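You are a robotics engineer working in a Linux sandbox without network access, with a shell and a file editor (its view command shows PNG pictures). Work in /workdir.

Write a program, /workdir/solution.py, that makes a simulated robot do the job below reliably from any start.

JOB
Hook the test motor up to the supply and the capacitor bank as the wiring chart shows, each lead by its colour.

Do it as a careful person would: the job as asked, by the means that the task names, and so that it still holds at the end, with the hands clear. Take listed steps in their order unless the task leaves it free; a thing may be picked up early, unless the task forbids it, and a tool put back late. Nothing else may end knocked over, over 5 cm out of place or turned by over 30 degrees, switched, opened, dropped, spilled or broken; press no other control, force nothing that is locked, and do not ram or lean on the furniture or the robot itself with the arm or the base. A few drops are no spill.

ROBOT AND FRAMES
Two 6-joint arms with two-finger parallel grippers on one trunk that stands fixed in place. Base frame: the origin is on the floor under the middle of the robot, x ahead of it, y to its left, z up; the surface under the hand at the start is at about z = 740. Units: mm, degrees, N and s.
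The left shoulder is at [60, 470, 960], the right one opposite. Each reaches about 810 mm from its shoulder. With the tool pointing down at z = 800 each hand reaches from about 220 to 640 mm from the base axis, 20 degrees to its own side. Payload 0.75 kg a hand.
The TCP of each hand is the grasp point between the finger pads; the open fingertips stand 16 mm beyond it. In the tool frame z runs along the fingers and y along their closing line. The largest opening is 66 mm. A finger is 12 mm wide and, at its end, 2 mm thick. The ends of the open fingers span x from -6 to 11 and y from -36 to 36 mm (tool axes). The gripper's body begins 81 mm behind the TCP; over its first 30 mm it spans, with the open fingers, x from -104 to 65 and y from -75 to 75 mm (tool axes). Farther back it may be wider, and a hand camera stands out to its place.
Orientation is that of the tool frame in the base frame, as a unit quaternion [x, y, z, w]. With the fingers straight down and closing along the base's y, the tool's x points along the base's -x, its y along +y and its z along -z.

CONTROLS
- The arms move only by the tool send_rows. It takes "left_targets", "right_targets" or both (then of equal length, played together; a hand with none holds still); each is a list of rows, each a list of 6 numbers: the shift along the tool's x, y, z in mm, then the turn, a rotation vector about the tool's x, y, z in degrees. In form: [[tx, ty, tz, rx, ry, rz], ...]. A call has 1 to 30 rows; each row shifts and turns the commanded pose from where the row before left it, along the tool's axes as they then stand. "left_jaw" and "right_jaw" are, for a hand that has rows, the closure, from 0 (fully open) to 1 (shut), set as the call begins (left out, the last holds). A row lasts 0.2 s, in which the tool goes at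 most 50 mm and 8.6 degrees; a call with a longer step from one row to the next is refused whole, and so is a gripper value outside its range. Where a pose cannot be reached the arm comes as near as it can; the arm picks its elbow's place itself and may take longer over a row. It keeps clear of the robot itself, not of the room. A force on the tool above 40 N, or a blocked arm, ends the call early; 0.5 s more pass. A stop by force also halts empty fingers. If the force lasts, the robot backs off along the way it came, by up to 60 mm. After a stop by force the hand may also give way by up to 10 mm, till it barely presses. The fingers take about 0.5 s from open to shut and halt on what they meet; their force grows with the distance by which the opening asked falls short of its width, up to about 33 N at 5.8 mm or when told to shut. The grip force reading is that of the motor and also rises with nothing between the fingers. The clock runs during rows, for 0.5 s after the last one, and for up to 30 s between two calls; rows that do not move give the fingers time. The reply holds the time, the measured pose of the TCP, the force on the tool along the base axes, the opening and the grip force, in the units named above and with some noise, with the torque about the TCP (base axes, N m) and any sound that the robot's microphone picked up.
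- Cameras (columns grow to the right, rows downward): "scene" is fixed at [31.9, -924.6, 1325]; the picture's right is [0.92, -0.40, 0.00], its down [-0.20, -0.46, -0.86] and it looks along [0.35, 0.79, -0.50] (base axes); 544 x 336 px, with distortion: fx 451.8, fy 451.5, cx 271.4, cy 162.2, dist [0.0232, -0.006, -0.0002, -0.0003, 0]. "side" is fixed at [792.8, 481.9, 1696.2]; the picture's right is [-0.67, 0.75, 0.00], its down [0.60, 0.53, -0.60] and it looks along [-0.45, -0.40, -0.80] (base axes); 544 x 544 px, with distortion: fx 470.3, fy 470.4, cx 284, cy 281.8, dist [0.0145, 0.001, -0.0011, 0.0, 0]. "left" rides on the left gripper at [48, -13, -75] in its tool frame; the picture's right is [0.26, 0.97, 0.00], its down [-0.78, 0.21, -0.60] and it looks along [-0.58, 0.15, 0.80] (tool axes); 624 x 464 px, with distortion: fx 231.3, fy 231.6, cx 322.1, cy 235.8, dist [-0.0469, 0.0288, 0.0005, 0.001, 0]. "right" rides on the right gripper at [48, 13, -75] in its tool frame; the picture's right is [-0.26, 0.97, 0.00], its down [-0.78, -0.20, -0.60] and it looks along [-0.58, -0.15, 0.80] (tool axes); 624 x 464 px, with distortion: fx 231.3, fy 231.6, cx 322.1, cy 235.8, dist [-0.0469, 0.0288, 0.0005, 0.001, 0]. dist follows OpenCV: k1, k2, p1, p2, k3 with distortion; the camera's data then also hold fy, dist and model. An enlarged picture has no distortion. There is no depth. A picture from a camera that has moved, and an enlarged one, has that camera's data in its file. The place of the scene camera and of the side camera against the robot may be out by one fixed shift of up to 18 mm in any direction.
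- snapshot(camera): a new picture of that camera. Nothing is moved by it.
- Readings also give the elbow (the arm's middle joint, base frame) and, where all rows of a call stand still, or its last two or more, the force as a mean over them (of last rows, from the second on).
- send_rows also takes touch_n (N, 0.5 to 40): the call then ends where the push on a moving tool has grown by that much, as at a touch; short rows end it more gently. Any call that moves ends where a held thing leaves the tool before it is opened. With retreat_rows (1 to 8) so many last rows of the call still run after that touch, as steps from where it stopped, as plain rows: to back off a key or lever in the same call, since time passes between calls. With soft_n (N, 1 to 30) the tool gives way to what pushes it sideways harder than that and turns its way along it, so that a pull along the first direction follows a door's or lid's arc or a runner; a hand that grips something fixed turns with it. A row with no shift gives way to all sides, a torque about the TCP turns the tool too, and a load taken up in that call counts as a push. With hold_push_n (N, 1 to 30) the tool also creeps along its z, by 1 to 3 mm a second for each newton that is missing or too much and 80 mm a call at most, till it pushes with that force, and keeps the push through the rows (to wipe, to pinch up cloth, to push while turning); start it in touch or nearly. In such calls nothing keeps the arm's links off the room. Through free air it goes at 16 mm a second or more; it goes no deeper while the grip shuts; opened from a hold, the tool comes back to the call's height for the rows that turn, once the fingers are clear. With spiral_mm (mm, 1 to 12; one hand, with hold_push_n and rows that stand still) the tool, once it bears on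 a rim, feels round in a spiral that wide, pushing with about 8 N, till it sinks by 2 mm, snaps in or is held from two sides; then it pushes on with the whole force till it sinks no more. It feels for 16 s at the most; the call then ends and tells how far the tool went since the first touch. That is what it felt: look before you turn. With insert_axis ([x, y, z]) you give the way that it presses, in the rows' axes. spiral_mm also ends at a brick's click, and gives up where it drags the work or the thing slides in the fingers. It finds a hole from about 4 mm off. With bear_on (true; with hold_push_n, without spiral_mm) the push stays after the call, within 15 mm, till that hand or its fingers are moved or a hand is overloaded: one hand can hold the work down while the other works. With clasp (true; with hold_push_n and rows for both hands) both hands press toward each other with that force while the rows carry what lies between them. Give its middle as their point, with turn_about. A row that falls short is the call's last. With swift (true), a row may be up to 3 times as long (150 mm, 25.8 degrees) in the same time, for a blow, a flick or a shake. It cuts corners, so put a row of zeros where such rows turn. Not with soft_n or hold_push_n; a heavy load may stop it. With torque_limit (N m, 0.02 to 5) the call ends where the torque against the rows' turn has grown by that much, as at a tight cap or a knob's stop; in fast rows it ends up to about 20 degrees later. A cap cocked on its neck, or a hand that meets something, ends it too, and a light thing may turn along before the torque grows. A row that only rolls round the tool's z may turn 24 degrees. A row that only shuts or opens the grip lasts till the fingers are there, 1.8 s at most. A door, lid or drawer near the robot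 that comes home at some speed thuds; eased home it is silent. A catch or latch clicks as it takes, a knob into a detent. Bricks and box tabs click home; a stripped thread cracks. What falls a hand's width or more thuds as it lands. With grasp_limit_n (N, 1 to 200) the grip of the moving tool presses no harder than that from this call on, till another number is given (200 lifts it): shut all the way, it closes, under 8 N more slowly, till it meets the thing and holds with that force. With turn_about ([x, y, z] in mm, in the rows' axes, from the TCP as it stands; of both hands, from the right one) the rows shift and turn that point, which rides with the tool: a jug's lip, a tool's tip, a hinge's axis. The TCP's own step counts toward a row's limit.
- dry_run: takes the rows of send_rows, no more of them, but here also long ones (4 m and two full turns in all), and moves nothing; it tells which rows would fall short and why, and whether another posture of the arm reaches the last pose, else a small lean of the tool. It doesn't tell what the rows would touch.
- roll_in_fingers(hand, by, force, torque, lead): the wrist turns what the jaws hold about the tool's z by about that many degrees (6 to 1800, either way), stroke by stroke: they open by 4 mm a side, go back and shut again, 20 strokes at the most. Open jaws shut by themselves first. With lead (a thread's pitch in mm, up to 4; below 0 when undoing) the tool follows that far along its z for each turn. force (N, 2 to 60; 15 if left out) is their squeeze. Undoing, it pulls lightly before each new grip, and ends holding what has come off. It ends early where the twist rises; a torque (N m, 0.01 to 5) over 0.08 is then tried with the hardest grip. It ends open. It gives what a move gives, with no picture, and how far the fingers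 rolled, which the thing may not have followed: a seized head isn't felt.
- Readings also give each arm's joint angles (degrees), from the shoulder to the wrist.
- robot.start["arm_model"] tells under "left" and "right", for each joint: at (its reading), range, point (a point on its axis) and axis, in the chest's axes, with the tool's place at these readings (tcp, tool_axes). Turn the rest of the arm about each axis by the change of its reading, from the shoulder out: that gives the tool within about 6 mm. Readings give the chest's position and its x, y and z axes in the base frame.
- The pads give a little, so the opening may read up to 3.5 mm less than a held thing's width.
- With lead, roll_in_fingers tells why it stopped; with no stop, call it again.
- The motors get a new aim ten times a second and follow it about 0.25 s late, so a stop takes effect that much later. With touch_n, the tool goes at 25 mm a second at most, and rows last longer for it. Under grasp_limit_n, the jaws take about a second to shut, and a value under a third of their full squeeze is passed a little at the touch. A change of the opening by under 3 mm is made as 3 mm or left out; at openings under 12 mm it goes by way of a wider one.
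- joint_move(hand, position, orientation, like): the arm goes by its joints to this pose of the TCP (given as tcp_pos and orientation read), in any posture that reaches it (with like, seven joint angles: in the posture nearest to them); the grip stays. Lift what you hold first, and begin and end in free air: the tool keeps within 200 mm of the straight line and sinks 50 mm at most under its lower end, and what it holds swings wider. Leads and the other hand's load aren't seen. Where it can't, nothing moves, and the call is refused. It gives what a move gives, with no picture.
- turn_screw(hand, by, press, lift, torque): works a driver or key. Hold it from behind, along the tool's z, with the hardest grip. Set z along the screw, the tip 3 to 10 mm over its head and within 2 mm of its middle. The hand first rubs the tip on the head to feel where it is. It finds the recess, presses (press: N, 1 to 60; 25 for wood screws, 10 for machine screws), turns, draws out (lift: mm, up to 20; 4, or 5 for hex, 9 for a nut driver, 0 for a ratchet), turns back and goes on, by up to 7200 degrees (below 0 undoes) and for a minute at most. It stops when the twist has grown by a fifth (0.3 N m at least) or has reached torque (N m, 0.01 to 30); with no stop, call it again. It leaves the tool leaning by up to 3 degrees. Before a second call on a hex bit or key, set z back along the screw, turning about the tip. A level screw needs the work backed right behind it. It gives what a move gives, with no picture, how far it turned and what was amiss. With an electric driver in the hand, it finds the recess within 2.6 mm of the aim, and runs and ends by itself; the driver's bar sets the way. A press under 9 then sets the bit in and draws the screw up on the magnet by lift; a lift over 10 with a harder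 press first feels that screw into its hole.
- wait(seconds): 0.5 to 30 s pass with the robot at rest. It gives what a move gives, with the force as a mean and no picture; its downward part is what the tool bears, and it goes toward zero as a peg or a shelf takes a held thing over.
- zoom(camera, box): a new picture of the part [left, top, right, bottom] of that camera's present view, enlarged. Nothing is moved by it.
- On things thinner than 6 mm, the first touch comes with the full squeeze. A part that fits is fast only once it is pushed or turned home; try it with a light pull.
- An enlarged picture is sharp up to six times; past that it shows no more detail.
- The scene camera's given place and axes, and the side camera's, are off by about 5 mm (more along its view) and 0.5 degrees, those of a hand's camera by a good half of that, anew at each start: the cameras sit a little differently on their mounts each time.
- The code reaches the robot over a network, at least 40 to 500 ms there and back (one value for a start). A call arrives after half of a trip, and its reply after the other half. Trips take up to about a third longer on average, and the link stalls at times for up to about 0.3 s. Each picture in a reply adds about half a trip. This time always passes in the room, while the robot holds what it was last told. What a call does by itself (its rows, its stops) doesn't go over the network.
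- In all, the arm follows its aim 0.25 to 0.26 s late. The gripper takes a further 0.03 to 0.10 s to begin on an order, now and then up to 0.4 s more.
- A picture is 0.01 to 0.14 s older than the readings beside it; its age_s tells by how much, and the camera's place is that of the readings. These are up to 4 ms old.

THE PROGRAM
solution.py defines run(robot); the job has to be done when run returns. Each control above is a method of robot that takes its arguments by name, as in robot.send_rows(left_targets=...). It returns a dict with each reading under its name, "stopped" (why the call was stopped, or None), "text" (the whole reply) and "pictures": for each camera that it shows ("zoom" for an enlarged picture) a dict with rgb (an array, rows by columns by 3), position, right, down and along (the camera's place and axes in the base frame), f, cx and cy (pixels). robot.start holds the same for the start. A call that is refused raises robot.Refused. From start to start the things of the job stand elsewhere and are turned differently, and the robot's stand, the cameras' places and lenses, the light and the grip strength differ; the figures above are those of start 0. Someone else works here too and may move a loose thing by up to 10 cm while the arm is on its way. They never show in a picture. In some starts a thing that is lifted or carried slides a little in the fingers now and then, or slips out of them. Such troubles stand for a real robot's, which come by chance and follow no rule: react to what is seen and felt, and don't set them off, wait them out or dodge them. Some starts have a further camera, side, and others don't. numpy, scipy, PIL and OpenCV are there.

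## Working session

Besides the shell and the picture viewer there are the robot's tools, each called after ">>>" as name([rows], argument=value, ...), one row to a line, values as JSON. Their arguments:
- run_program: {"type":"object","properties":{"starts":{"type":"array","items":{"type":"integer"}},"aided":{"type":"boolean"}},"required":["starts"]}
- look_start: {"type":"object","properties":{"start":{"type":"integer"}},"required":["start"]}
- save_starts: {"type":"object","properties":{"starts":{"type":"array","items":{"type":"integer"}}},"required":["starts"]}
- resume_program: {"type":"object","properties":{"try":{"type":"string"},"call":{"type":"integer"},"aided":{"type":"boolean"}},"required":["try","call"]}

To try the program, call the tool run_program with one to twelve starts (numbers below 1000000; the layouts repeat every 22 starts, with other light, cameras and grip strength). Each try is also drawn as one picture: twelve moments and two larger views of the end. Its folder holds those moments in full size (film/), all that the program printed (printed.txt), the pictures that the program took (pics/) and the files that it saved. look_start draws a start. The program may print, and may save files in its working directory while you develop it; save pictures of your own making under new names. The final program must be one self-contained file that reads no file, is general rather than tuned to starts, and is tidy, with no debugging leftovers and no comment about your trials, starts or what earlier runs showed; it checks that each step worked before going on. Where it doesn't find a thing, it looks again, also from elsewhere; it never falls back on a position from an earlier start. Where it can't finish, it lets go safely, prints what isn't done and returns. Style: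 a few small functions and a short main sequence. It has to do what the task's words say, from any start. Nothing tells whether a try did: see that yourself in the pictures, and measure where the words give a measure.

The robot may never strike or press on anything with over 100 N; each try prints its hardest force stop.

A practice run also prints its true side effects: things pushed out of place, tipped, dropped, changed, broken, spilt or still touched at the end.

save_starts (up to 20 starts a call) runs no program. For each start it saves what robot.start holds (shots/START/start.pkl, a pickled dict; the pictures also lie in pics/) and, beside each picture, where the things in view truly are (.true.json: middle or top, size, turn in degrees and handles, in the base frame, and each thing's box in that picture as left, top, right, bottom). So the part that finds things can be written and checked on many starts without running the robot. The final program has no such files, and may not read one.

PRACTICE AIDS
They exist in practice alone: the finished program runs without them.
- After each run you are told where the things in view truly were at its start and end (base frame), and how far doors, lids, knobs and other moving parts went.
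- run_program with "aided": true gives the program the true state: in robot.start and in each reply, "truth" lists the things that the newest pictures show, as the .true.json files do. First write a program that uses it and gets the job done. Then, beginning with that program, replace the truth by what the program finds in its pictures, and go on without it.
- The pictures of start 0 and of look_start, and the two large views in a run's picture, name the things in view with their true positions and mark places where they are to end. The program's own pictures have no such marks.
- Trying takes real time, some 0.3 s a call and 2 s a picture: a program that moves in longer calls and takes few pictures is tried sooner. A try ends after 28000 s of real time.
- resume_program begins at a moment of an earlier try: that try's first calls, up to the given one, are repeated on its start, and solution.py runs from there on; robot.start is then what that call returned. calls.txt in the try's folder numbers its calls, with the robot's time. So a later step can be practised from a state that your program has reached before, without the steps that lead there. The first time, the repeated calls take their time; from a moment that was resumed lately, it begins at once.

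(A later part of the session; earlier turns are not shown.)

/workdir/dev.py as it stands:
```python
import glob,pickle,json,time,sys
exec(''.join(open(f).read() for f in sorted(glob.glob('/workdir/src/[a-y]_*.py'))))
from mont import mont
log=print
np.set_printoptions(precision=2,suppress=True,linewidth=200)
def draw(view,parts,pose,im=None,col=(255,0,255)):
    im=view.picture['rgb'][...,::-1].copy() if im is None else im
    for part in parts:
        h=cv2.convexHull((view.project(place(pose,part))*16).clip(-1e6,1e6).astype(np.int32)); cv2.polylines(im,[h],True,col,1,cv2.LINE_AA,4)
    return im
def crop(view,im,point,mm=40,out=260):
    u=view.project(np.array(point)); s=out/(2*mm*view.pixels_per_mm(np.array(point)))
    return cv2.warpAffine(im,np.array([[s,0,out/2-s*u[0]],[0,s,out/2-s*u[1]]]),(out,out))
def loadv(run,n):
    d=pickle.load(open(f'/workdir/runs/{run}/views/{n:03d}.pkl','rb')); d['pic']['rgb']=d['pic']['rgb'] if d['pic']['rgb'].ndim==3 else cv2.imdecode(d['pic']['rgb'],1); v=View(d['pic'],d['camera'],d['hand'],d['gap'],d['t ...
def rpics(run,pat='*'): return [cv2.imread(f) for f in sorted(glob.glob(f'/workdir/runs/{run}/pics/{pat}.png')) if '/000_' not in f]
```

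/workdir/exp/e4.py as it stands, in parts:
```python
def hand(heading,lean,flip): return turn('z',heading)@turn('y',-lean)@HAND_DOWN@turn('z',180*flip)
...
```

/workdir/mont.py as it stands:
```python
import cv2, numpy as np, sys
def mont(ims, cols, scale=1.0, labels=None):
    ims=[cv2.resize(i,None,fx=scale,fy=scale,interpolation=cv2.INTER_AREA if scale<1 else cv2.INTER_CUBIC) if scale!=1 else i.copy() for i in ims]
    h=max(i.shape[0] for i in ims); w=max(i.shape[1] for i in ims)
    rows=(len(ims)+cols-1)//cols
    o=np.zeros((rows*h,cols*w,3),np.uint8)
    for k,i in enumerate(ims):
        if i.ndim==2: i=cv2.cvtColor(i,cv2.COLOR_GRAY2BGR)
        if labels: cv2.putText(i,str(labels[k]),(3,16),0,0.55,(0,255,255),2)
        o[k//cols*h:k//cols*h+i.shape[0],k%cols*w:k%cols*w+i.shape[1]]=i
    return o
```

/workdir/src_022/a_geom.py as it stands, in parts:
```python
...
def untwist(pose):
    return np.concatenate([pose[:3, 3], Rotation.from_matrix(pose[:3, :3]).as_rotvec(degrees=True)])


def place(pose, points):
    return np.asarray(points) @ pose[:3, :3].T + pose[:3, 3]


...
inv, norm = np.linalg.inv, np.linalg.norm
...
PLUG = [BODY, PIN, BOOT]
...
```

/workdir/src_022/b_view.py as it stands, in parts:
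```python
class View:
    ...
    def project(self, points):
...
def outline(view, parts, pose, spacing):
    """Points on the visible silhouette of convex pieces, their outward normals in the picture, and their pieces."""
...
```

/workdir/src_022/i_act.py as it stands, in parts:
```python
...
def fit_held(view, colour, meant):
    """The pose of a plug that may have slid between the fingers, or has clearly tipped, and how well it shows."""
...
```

```bash
cd /workdir && cat > t52.py <<'E'
from dev import *
log=lambda *a:None
ims=[]
for a in sys.argv[1:]:
    if '_' in a: run=a.replace('_','_start'); continue
    v=loadv(run,int(a)); c=v.d['loc']['colour']
    if c!='black': v.hidden[:]=0
    m=v.hand@v.d['meant']; p,q=fit_held(v,c,m); u=untwist(inv(m)@p); print(a,c,u,q,v.picture['f'],v.size)
    im=v.picture['rgb'][...,::-1]; im=(255*(im/255.)**.6).astype(np.uint8); k=1.6
    im=cv2.resize(im,None,fx=k,fy=k,interpolation=cv2.INTER_CUBIC)
    pts,_,_=outline(v,PLUG,p,9)
    for x in v.project(place(p,pts)): cv2.circle(im,tuple(((x+.5)*k-.5).round().astype(int)),1,(255,0,255),-1)
    x=int(v.project(p[:3,3])[0]*k); ims.append(im[:,x-170:x+170])
cv2.imwrite('v/a.png',mont(ims,4))
E
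python3 t52.py 023_25 20 22 022_25 87 113
```

```text
20 black [ 0.58  0.26  0.45  1.08 -0.68 -1.2 ] 1.5737000547345374 664.8 [624 458]
22 black [-3.86 -0.56  1.94  0.19  1.22  1.89] 1.7853243530662883 656.6 [624 458]
87 blue [ 3.21  0.24 -1.2   0.29  0.94  1.06] 1.298021978021978 599.3 [624 458]
113 red [ 2.54  0.51 -1.    0.04  1.04 -1.19] 1.3564494878660376 692.4 [624 458]
```

View /workdir/v/a.png

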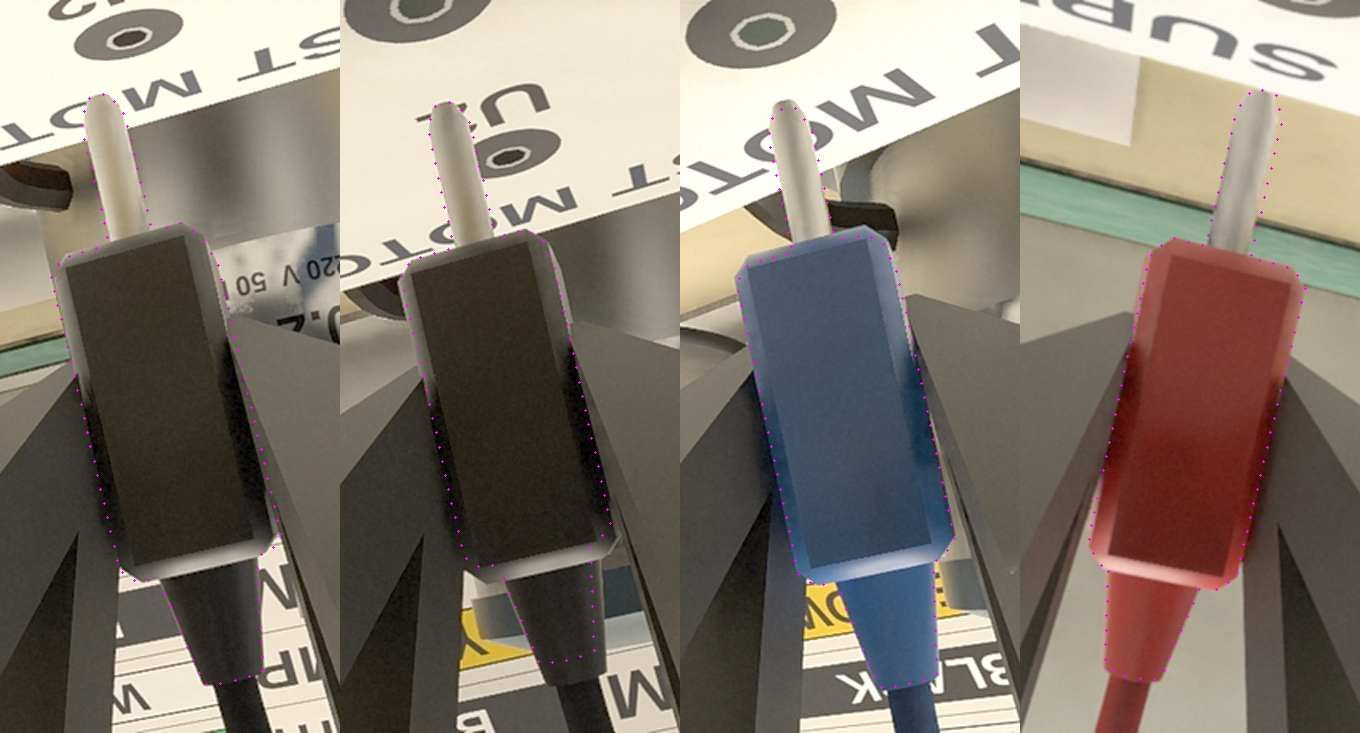

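```bash
cd /workdir && wc -l src/*.py && cat mk.sh && cat exp/hook.py
```

```text
   83 src/a_geom.py
  151 src/b_view.py
  128 src/c_find.py
   51 src/d_panel.py
  222 src/e_arm.py
  175 src/f_bench.py
  123 src/g_plan.py
   86 src/h_search.py
  327 src/i_act.py
  121 src/j_main.py
 1467 total
#!/bin/bash
cd /workdir; cat src/[a-y]_*.py exp/hook.py "$@" > solution.py; python3 -m py_compile solution.py

# ---- dev hooks
import pickle,sys,os,time
np.set_printoptions(precision=1,suppress=True,linewidth=200)
_log=open('log.txt','w',buffering=1); _views=[]; _state={'calls':0,'bench':None,'robot':None}
def log(*a): print(*[round(float(x),2) if isinstance(x,(float,np.floating)) else x for x in a],file=_log)
_look=Arm.look
def _look2(self,*a,**k):
    v=_look(self,*a,**k); os.makedirs('views',exist_ok=True); v.n=len(_views); b=_state['bench']; f=sys._getframe(1)
    pic=dict(v.picture); pic['rgb']=cv2.imencode('.png',pic['rgb'])[1]
    pickle.dump(dict(pic=pic,camera=v.camera,hand=v.hand,gap=v.gap,tint=v.tint,arm=self.name,q=self.joints,cmd=self.command,mount=self.mount,clock=self.reply['clock'],args=a,
        truth=_state.get('truth'),held=self.held,meant=self.meant,panel=b and b.panel,filled=b and dict(b.filled),caller=f.f_code.co_name,loc={k:x for k,x in f.f_locals.items() if isinstance(x,(str,np.ndarray,int,float))}),open('views/%03d.pkl'%v.n,'wb')); _views.append(1)
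    return v
Arm.look=_look2
class _Count:
    def __init__(s,r): s.r=r; s.start=r.start; s.Refused=r.Refused
    def __getattr__(s,n):
        f=getattr(s.r,n)
        def g(**k):
            _state['calls']+=1; r=f(**k)
            if 'truth' in r: _state['truth']=r['truth']
            if r.get('stopped'): log('  !! stopped',n,r['stopped'].split('):')[-1][:60],sys._getframe(3).f_code.co_name)
            for l in r.get('text','').splitlines():
                if not l.startswith(('left','right','chest','clock','scene','side','zoom','force stops','stopped','heard')) and 'stops so far' not in l and l.strip() and n not in('snapshot','zoom'): log('  ..',l[:200])
            return r
        return g
_ainit=Arm.__init__
def _ainit2(self,robot,name):
    if _state['robot'] is None: _state['robot']=_Count(robot)
    _ainit(self,_state['robot'],name)
Arm.__init__=_ainit2
_binit=Bench.__init__
def _binit2(self,*a): _binit(self,*a); _state['bench']=self
Bench.__init__=_binit2
def checkpoint(tag):
    b=_state['bench']; r=_state['robot'].wait(seconds=0.5); log('CHECKPOINT',tag,'call',_state['calls'],'clock',r['clock'],'view',len(_views))
    pickle.dump((_state['calls'],{k:v for k,v in b.__dict__.items() if k!='arms'},{n:{k:v for k,v in a.__dict__.items() if k!='robot'} for n,a in b.arms.items()}),open('cp_%d.pkl'%_state['calls'],'wb'))
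def restore(robot,path):
    _state['calls'],B,A=pickle.load(open(path,'rb')); _state['robot']=_Count(robot); arms={}
    for n,d in A.items(): a=arms[n]=Arm.__new__(Arm); a.__dict__.update(d); a.robot=_state['robot']
    b=Bench(arms); b.__dict__.update(B); return b
def overview(tag=''):
    r=_state['robot']; b=_state['bench']; cam='side' if 'side' in r.start.get('pictures',{}) else 'scene'
    p=r.start['pictures'].get(cam)
    if p is None: return
    v=View(p); c=v.project(place(b.panel,(0,0,0))); h=v.pixels_per_mm(b.panel[:3,3])*330
    im=r.zoom(camera=cam,box=[int(max(c[0]-h,0)),int(max(c[1]-h*.85,0)),int(min(c[0]+h,v.size[0])),int(min(c[1]+h*.75,v.size[1]))])['pictures']['zoom']['rgb']
    os.makedirs('over',exist_ok=True); cv2.imwrite('over/%04d_%s.jpg'%(_state['calls'],tag.replace(' ','')),im[...,::-1])
def side_view(tag):
    r=_state['robot']; cam='side' if 'side' in r.start.get('pictures',{}) or 'side' in _state.get('cams',()) else 'scene'
    os.makedirs('over',exist_ok=True); im=r.snapshot(camera=cam)['pictures'][cam]['rgb']; cv2.imwrite('over/%04d_%s.jpg'%(_state['calls'],tag),im[...,::-1])
```

```bash
cd /workdir && cat src/a_geom.py src/b_view.py src/c_find.py
```

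```text
from contextlib import suppress
from itertools import permutations, product
from types import SimpleNamespace

import cv2
import numpy as np
from scipy import ndimage
from scipy.optimize import least_squares
from scipy.spatial.transform import Rotation

UP = np.array([0.0, 0.0, 1.0])
TABLE_Z = 740.0
RANDOM = np.random.default_rng(0)


class Setback(Exception):
    """A step did not work out and has to be begun again."""


def frame(rotation=np.eye(3), position=(0, 0, 0)):
    pose = np.eye(4)
    pose[:3, :3], pose[:3, 3] = rotation, position
    return pose


def shift(*vector):
    return frame(position=np.ravel(vector))


def turn(axis, degrees):
    c, s = np.cos(np.radians(degrees)), np.sin(np.radians(degrees))
    i, j = {"x": (1, 2), "y": (2, 0), "z": (0, 1)}[axis]
    pose = np.eye(4)
    pose[i, i], pose[i, j], pose[j, i], pose[j, j] = c, -s, s, c
    return pose


def twist(six):
    """The pose for a shift (mm) and a rotation vector (degrees)."""
    return frame(cv2.Rodrigues(np.radians(np.array(six[3:], float)))[0], six[:3])


def untwist(pose):
    return np.concatenate([pose[:3, 3], Rotation.from_matrix(pose[:3, :3]).as_rotvec(degrees=True)])


def place(pose, points):
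    return np.asarray(points) @ pose[:3, :3].T + pose[:3, 3]


def wrap(degrees):
    return (degrees + 180) % 360 - 180


def azimuth(vector):
    return np.degrees(np.arctan2(vector[1], vector[0]))


inv, norm = np.linalg.inv, np.linalg.norm


def block(xs, ys, zs):
    return np.array([(x, y, z) for x in xs for y in ys for z in zs], float)


def ring(radius, z, corners=16):
    a = np.linspace(0, 2 * np.pi, corners, endpoint=False)
    return np.c_[radius * np.cos(a), radius * np.sin(a), np.full(corners, z)]


# A plug's frame lies in the middle of its body, with z along the pin.
BODY = np.vstack([block((-6.5, 6.5), (-5.2, 5.2), (-12.7, 12.7)), block((-5.2, 5.2), (-6.5, 6.5), (-12.7, 12.7)),
                  block((-5.2, 5.2), (-5.2, 5.2), (-14, 14))])
PIN = np.vstack([ring(2, 14), ring(2, 26), ring(1.2, 28)])
BOOT = np.vstack([ring(4.5, -14), ring(2.7, -24)])
PLUG = [BODY, PIN, BOOT]


def finger(gap, side):
    """One finger as convex pieces in the tool frame."""
    tip = np.vstack([block((6.5, -6), (0, 2), (17,)), block((14, -13), (0, 17), (-20,))])
    root = np.vstack([tip[4:], block((20, -15), (3, 33), (-30,)), block((20, -22), (6, 40), (-45, -68))])
    return [(part + (0, gap / 2, 0)) * (1, side, 1) for part in (tip, root)]


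class View:
    """A picture with its camera's pose, as the arm's readings have it."""

    def __init__(self, picture, camera=None, hand=None, gap=None, tint=None):
        self.picture, self.hand, self.gap, self.tint, self.maps = picture, hand, gap, tint, {}
        self.camera = camera_pose(picture) if camera is None else camera
        self.size = np.array(picture["rgb"].shape[1::-1])
        logs = np.log(cv2.GaussianBlur(picture["rgb"].astype(np.float32), (0, 0), 0.8) + 6)
        self.tones = logs @ np.float32([[1, -0.5, 1 / 3], [-1, -0.5, 1 / 3], [0, 1, 1 / 3]])
        self.hidden = np.zeros(logs.shape[:2], np.float32)
        if hand is not None:
            self.hide(finger(gap, 1) + finger(gap, -1), [hand])

    def project(self, points):
        local = (points - self.camera[:3, 3]) @ self.camera[:3, :3]
        depth = np.maximum(local[..., 2], 1)
        x, y = local[..., 0] / depth, local[..., 1] / depth
        p = self.picture
        if "dist" in p:
            k1, k2, p1, p2, _ = p["dist"]
            r = np.minimum(x * x + y * y, 4)
            gain = 1 + k1 * r + k2 * r * r
            x, y = x * gain + 2 * p1 * x * y + p2 * (r + 2 * x * x), y * gain + p1 * (r + 2 * y * y) + 2 * p2 * x * y
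        return np.stack([p["f"] * x + p["cx"], p.get("fy", p["f"]) * y + p["cy"]], -1)

    def cover(self, parts):
        """The pixels that these convex pieces cover."""
        mask = np.zeros(self.size[::-1], np.float32)
        for part in parts:
            corners = self.project(part).clip(-2e4, 2e4).astype(np.int32)
            cv2.fillConvexPoly(mask, cv2.convexHull(corners), 1)
        return mask

    def hide(self, parts, poses):
        """Leaves out of all searches what a shape covers at these poses."""
        self.hidden = np.maximum(self.hidden, self.cover([place(pose, part) for pose in poses for part in parts]))

    def likeness(self, colour):
        if colour not in self.maps:
            self.maps[colour] = colour_map(self, colour, self.tint)
        return self.maps[colour]

    def pixels_per_mm(self, point):
        return self.picture["f"] / max((point - self.camera[:3, 3]) @ self.camera[:3, 2], 1)


def camera_pose(picture):
    axes = np.c_[picture["right"], picture["down"], picture["along"]]
    return frame(Rotation.from_matrix(axes).as_matrix(), picture["position"])


def sample(image, pixels, outside=0):
    return cv2.remap(image, np.float32(pixels), None, cv2.INTER_LINEAR, borderValue=(outside,) * 3)


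def outline(view, parts, pose, spacing):
    """Points on the visible silhouette of convex pieces, their outward normals in the picture, and their pieces."""
    hulls = [view.project(place(pose, part)).astype(np.float32) for part in parts]
    order = [cv2.convexHull(hull, returnPoints=False)[:, 0] for hull in hulls]
    points, normals, pieces = [], [], []
    for k, (part, hull, ring_order) in enumerate(zip(parts, hulls, order)):
        corners, flat = part[np.r_[ring_order, ring_order[0]]], hull[np.r_[ring_order, ring_order[0]]]
        steps = np.diff(flat, axis=0)
        run = np.r_[0, np.cumsum(norm(steps, axis=1))]
        if run[-1] < 4:
            continue
        at = np.linspace(0, run[-1], int(np.clip(run[-1] / spacing, 8, 120)), endpoint=False) + 0.01
        edge = np.searchsorted(run, at) - 1
        share = ((at - run[edge]) / (run[edge + 1] - run[edge]))[:, None]
        pixels = flat[edge] + share * steps[edge]
        free = np.ones(len(at), bool)
        for j, other in enumerate(hulls):
            if j != k and np.all(other.min(0) < flat.max(0) + 2) and np.all(other.max(0) > flat.min(0) - 2):
                free &= [cv2.pointPolygonTest(other[order[j]], (float(u), float(v)), True) < -1.5 for u, v in pixels]
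        points.append((corners[edge] + share * (corners[edge + 1] - corners[edge]))[free])
        normals.append((steps[edge][:, ::-1] * (1, -1) / norm(steps[edge], axis=1)[:, None])[free])
        pieces.append(np.full(free.sum(), k))
    if not points:
        return np.zeros((0, 3)), np.zeros((0, 2)), np.zeros(0, int)
    return np.vstack(points), np.vstack(normals), np.concatenate(pieces)


def find_edges(view, points, normals, pieces, reach, strength):
    """For each outline point the best edge within reach (pixels) along its normal; NaN where there is none."""
    offsets = np.arange(-np.ceil(reach) - 3, np.ceil(reach) + 3.1, 0.5)
    pixels = view.project(points)
    lines = pixels[:, None] + offsets[:, None] * normals[:, None]
    score = strength(view, lines, pieces)
    usable = ndimage.maximum_filter1d(sample(view.hidden, lines, 1), 11, axis=1) < 0.1
    peak = (score >= ndimage.maximum_filter1d(score, 5, axis=1)) & usable & (np.abs(offsets) <= reach)
    best = np.argmax(score * peak * (1 - 0.4 * (offsets / reach) ** 2), axis=1).clip(1, len(offsets) - 2)
    before, top, after = (score[np.arange(len(best)), best + k] for k in (-1, 0, 1))
    offset = offsets[best] + 0.25 * (after - before) / np.maximum(2 * top - before - after, 1e-6)
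    found = peak[np.arange(len(best)), best] & (top > 1)
    return np.where(found, (pixels * normals).sum(1) + offset, np.nan), usable[:, len(offsets) // 2]


def fit_shape(views, parts, guess, spread, strength, reaches, start=None):
    """Moves a shape onto the edges in the views.

    The pose may leave the guess by about spread (mm and degrees, in the shape's axes); reaches are the search
    widths of the rounds in mm. Gives the pose, and for each piece the share of its visible outline on an edge.
    """
    spread = np.array(spread, float)
    x = np.zeros(6) if start is None else untwist(inv(guess) @ start) / spread
    for reach in reaches:
        pose, seen = guess @ twist(x * spread), []
        for view in views:
            scale = np.median([view.pixels_per_mm(place(pose, part).mean(0)) for part in parts])
            points, normals, pieces = outline(view, parts, pose, max(scale, 2))
            if len(points):
                width = max(reach * scale, 2)
                goal, visible = find_edges(view, place(pose, points), normals, pieces, width, strength)
                seen.append((view, points[visible], normals[visible], goal[visible], pieces[visible], width))
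        if not seen:
            return pose, np.zeros(len(parts))

        def misses(x):
            pose = guess @ twist(x * spread)
            return np.concatenate([((view.project(place(pose, points)) * normals).sum(1) - goal) / width
                                   for view, points, normals, goal, _, width in seen])

        for _ in range(5):
            miss = misses(x)
            good = np.isfinite(miss)
            slope = np.array([misses(x + 0.01 * e) - miss for e in np.eye(6)]).T[good] / 0.01
            weighted = slope.T * 3 / (1 + (miss[good] / 0.4) ** 2)
            x = x - np.linalg.solve(weighted @ slope + np.eye(6), weighted @ miss[good] + x)
    hit, pieces = np.abs(misses(x)) < 0.6, np.concatenate([s[4] for s in seen])
    shares = np.bincount(pieces, hit, len(parts)) / np.maximum(np.bincount(pieces, minlength=len(parts)), 8)
    return guess @ twist(x * spread), shares


def dark_edge(view, lines, pieces=None):
    """Edge strength for things that are darker than what surrounds them."""
    bright = np.exp(sample(view.tones, lines)[..., 2])
    return ndimage.gaussian_filter1d(bright, 1.5, axis=1, order=1) / (bright.max(1, keepdims=True) * 0.01)


def plug_edge(colour):
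    """Edge strength for a plug: its colour ends at the rim of body and boot, and the bare pin has any rim."""
    def strength(view, lines, pieces):
        change = norm(ndimage.gaussian_filter1d(sample(view.tones, lines), 1.5, axis=1, order=1) * (1, 1, 0.4), axis=2)
        rim = np.minimum(change, 0.02 + change / 4) / 0.006
        likeness = ndimage.uniform_filter1d(sample(view.likeness(colour), lines), 5, axis=1)
        inside = np.maximum(np.roll(likeness, 5, axis=1), 0.7 if colour == "white" else 0.1)
        body = dark_edge(view, lines) if colour == "black" else rim * (0.1 + inside * (1 - np.roll(likeness, -5, axis=1)))
        return np.where(pieces[:, None] == 1, 0.9 * rim, body)
    return strength


def ramp(value, low, high):
    return np.clip((value - low) / (high - low), 0, 1)


def colour_map(view, colour, table):
    """How much each pixel looks like a lead of this colour, judged against the bench top's tint."""
    red, blue = view.tones[..., 0] - table[0], view.tones[..., 1] - table[1]
    bench = (np.abs(red) < 0.06) & (np.abs(blue) < 0.1)
    bright = view.tones[..., 2] - np.median(view.tones[..., 2][bench] if bench.mean() > 0.03 else view.tones[..., 2])
    grey = ramp(blue, 0.08, 0.2) * ramp(blue, 0.6, 0.45) * ramp(np.abs(red + 0.08), 0.25, 0.15)
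    dim = ramp(blue, 0.02, 0.15) * ramp(blue, 0.6, 0.45) * ramp(np.abs(red), 0.35, 0.25)
    bluish = ramp(blue, 0.45, 0.65) * ramp(red, -0.12, -0.22)
    return np.float32({
        "red": ramp(red, 0.2, 0.4),
        "blue": bluish * ramp(bright, -1.1, -0.8),  # the supply's sides are a darker blue
        "green": ramp(red, -0.22, -0.4) * ramp(blue, 0.5, 0.35),
        "yellow": ramp(blue, -0.12, -0.3) * ramp(red, 0.35, 0.25),
        "white": grey * ramp(bright, -0.25, -0.05),
        "black": np.maximum(dim * ramp(bright, -0.25, -0.45), grey * ramp(bright, 0.2, 0.05)),  # its faces shine
        "dark": dim * ramp(bright, -0.25, -0.45),
        "colourless": dim,
        "bluish": bluish,
    }[colour]) * (1 - view.hidden)


def top_view(view, image, low, high, z, scale, outside=0):
    """The image as seen from straight above on the plane at z, and that plane's points."""
    x, y = np.meshgrid(np.arange(low[0], high[0], 1 / scale), np.arange(low[1], high[1], 1 / scale), indexing="ij")
    points = np.stack([x, y, np.full_like(x, z)], -1)
    return sample(image, view.project(points), outside), points


def lying(position, heading):
    """The pose of a plug that lies flat, its pin toward the heading and its x up."""
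    return shift(position) @ turn("z", heading) @ turn("y", 90) @ turn("z", 180)


PLUG_SPOTS = [(block((-9, -4.5, 0, 4.5, 9), (-4, 0, 4), (0,)), 1.0), (block((-16, -19, -22), (0,), (0,)), 0.4),
              (block((-8, 0, 8), (-12, 12), (0,)), -0.5), (block((19, 23), (-5, 5), (0,)), -0.4),
              (block((-21,), (-8, 8), (0,)), -0.2), (block((20, 24, 34), (0,), (0,)), -0.3)]


def spot_plugs(flat, points):
    """Poses of plug-shaped patches in a view from above, with their scores."""
    thick = cv2.blur(flat, (9, 9))
    labels, count = ndimage.label(thick > 0.62)
    flat, found = cv2.GaussianBlur(flat, (0, 0), 1), []
    headings = np.arange(0, 360, 6)
    turns = np.array([turn("z", heading)[:2, :2] for heading in headings])
    for k, box in enumerate(ndimage.find_objects(labels), 1):
        cells = np.argwhere(labels[box] == k) + (box[0].start, box[1].start)
        if not 12 < len(cells) < 2500:
            continue
        cells = cells[np.all(cells % 2 == 0, axis=1)]
        if not len(cells):
            continue
        score = 0
        for spots, weight in PLUG_SPOTS:
            at = cells[:, None, None] + spots[:, :2] @ turns.transpose(0, 2, 1)
            score = score + weight * ndimage.map_coordinates(flat, np.moveaxis(at, -1, 0), order=1).mean(-1)
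        while score.max() > 0.6:
            i, j = np.unravel_index(score.argmax(), score.shape)
            found.append((score[i, j], lying(points[tuple(cells[i])], headings[j])))
            local = (cells - cells[i]) @ turns[j]
            score[(np.abs(local[:, 0]) < 26) & (np.abs(local[:, 1]) < 12)] = 0
    return found


def spot_lying(views, colour, middle, reach, floors):
    """Plugs of a colour that seem to lie on one of the floors near a point, as (score, pose), the best first."""
    spots = []
    raised = 5.5 if colour == "white" else 0.0  # of a white plug only the upper face shows well
    for floor in floors:
        tops = [top_view(view, view.likeness(colour), middle[:2] - reach, middle[:2] + reach, floor + 6.5 + raised, 1)
                for view in views]
        spots += spot_plugs(np.mean([flat for flat, _ in tops], axis=0), tops[0][1])
    return sorted([(score, shift(-raised * UP) @ pose) for score, pose in spots if score > 0.8], key=lambda s: -s[0])


def filled_with(views, colour, pose, part=0.8 * BODY):
    """How much of a part of a plug at this pose has a colour."""
    masks = [view.cover([place(pose, part)]) * (1 - view.hidden) for view in views]
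    return np.mean([(view.likeness(colour) * mask).sum() / (mask.sum() + 1) for view, mask in zip(views, masks)])


def measure_lying(views, colour, score, guess, spread=(4, 3, 3, 6, 12, 10)):
    """The pose of a plug that was spotted, if its outline and its colour bear that out."""
    pose, shares = fit_shape(views, PLUG, guess, spread, plug_edge(colour), (3, 1.8, 1, 0.6))
    own, dark = filled_with(views, colour, pose), filled_with(views, "dark", pose, BOOT * (0.7, 0.7, 1))
    log('    lying', colour, [v.n for v in views], pose[:3, 3], azimuth(pose[:, 2]), 'tilt', np.degrees(np.arcsin(pose[2, 2])), 'score', score, shares, own, dark)
    if score + shares @ (0.6, 0.15, 0.25) > 1.55 and shares[0] > 0.45 and own > 0.35 and (dark > 0.5) == (colour == "black"):
        return pose


def spot_hanging(views, colour, guess, spread, rounds=7, count=2500):
    """The pose near the guess at which a plug on its cord best covers the colour, and its score."""
    spots = np.vstack([points for points, _ in HANGING_SPOTS])
    weights = np.concatenate([np.full(len(points), weight / len(points)) for points, weight in HANGING_SPOTS])
    maps = [cv2.GaussianBlur(view.likeness(colour), (0, 0), view.pixels_per_mm(guess[:3, 3])) for view in views]
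    spread, x = np.array(spread, float), RANDOM.normal(size=(4 * count, 5))
    for k in range(rounds):
        turns = guess[:3, :3] @ Rotation.from_rotvec(np.c_[x[:, 3:] * spread[3:], 0 * x[:, 0]], degrees=True).as_matrix()
        middles, score = place(guess, x[:, :3] * spread[:3]), -0.015 * (x ** 2).sum(1)
        for view, likeness in zip(views, maps):
            across = np.cross(turns[..., 2], middles - view.camera[:3, 3])
            axes = np.stack([turns[..., 2], across / norm(across, axis=1)[:, None]], 1)
            score += sample(likeness, view.project(middles[:, None] + spots @ axes)) @ weights / len(views)
        best = np.argsort(-score)[:max(count // 20 >> k, 10)]
        x = x[RANDOM.choice(best, count)] + RANDOM.normal(size=(count, 5)) * 0.5 * 0.6 ** k * RANDOM.random((count, 1))
    return frame(turns[best[0]], middles[best[0]]), score[best[0]]


HANGING_SPOTS = [(np.array(list(product(along, across)), float), weight) for along, across, weight in (
    ((-12, -6, 0, 6, 12), (-5, 0, 5), 1.0), ((-22, -26, -32, -38), (0,), 0.5), ((-12, 0, 12), (-11.5, 11.5), -0.6),
    ((23, 27), (-5, 5), -0.3), ((-23, -32), (-7, 7), -0.3))]


def measure_hanging(views, colour, guess, doubt):
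    """The pose of a plug that hangs pin down within some doubt (mm) of a guess, and how well it shows."""
    tone = {"black": "dark", "white": "colourless", "blue": "bluish"}.get(colour, colour)
    rough, score = spot_hanging(views, tone, guess, (*doubt, 8, 8))
    edge = plug_edge(colour if colour == "black" else tone)
    fits = [fit_shape(views, PLUG, rough @ turn("z", yaw), (3, 3, 3, 5, 5, 15), edge, (3, 1.8, 1, 0.5, 0.3)) for yaw in (0, -30, 30)]
    pose, shares = max(fits, key=lambda fit: fit[1] @ (1, 0.2, 0.3))
    log('    hanging', [v.n for v in views], pose[:3, 3], untwist(inv(guess) @ pose), 'score', score, shares)
    return pose, score + shares @ (0.6, 0.15, 0.25)
```

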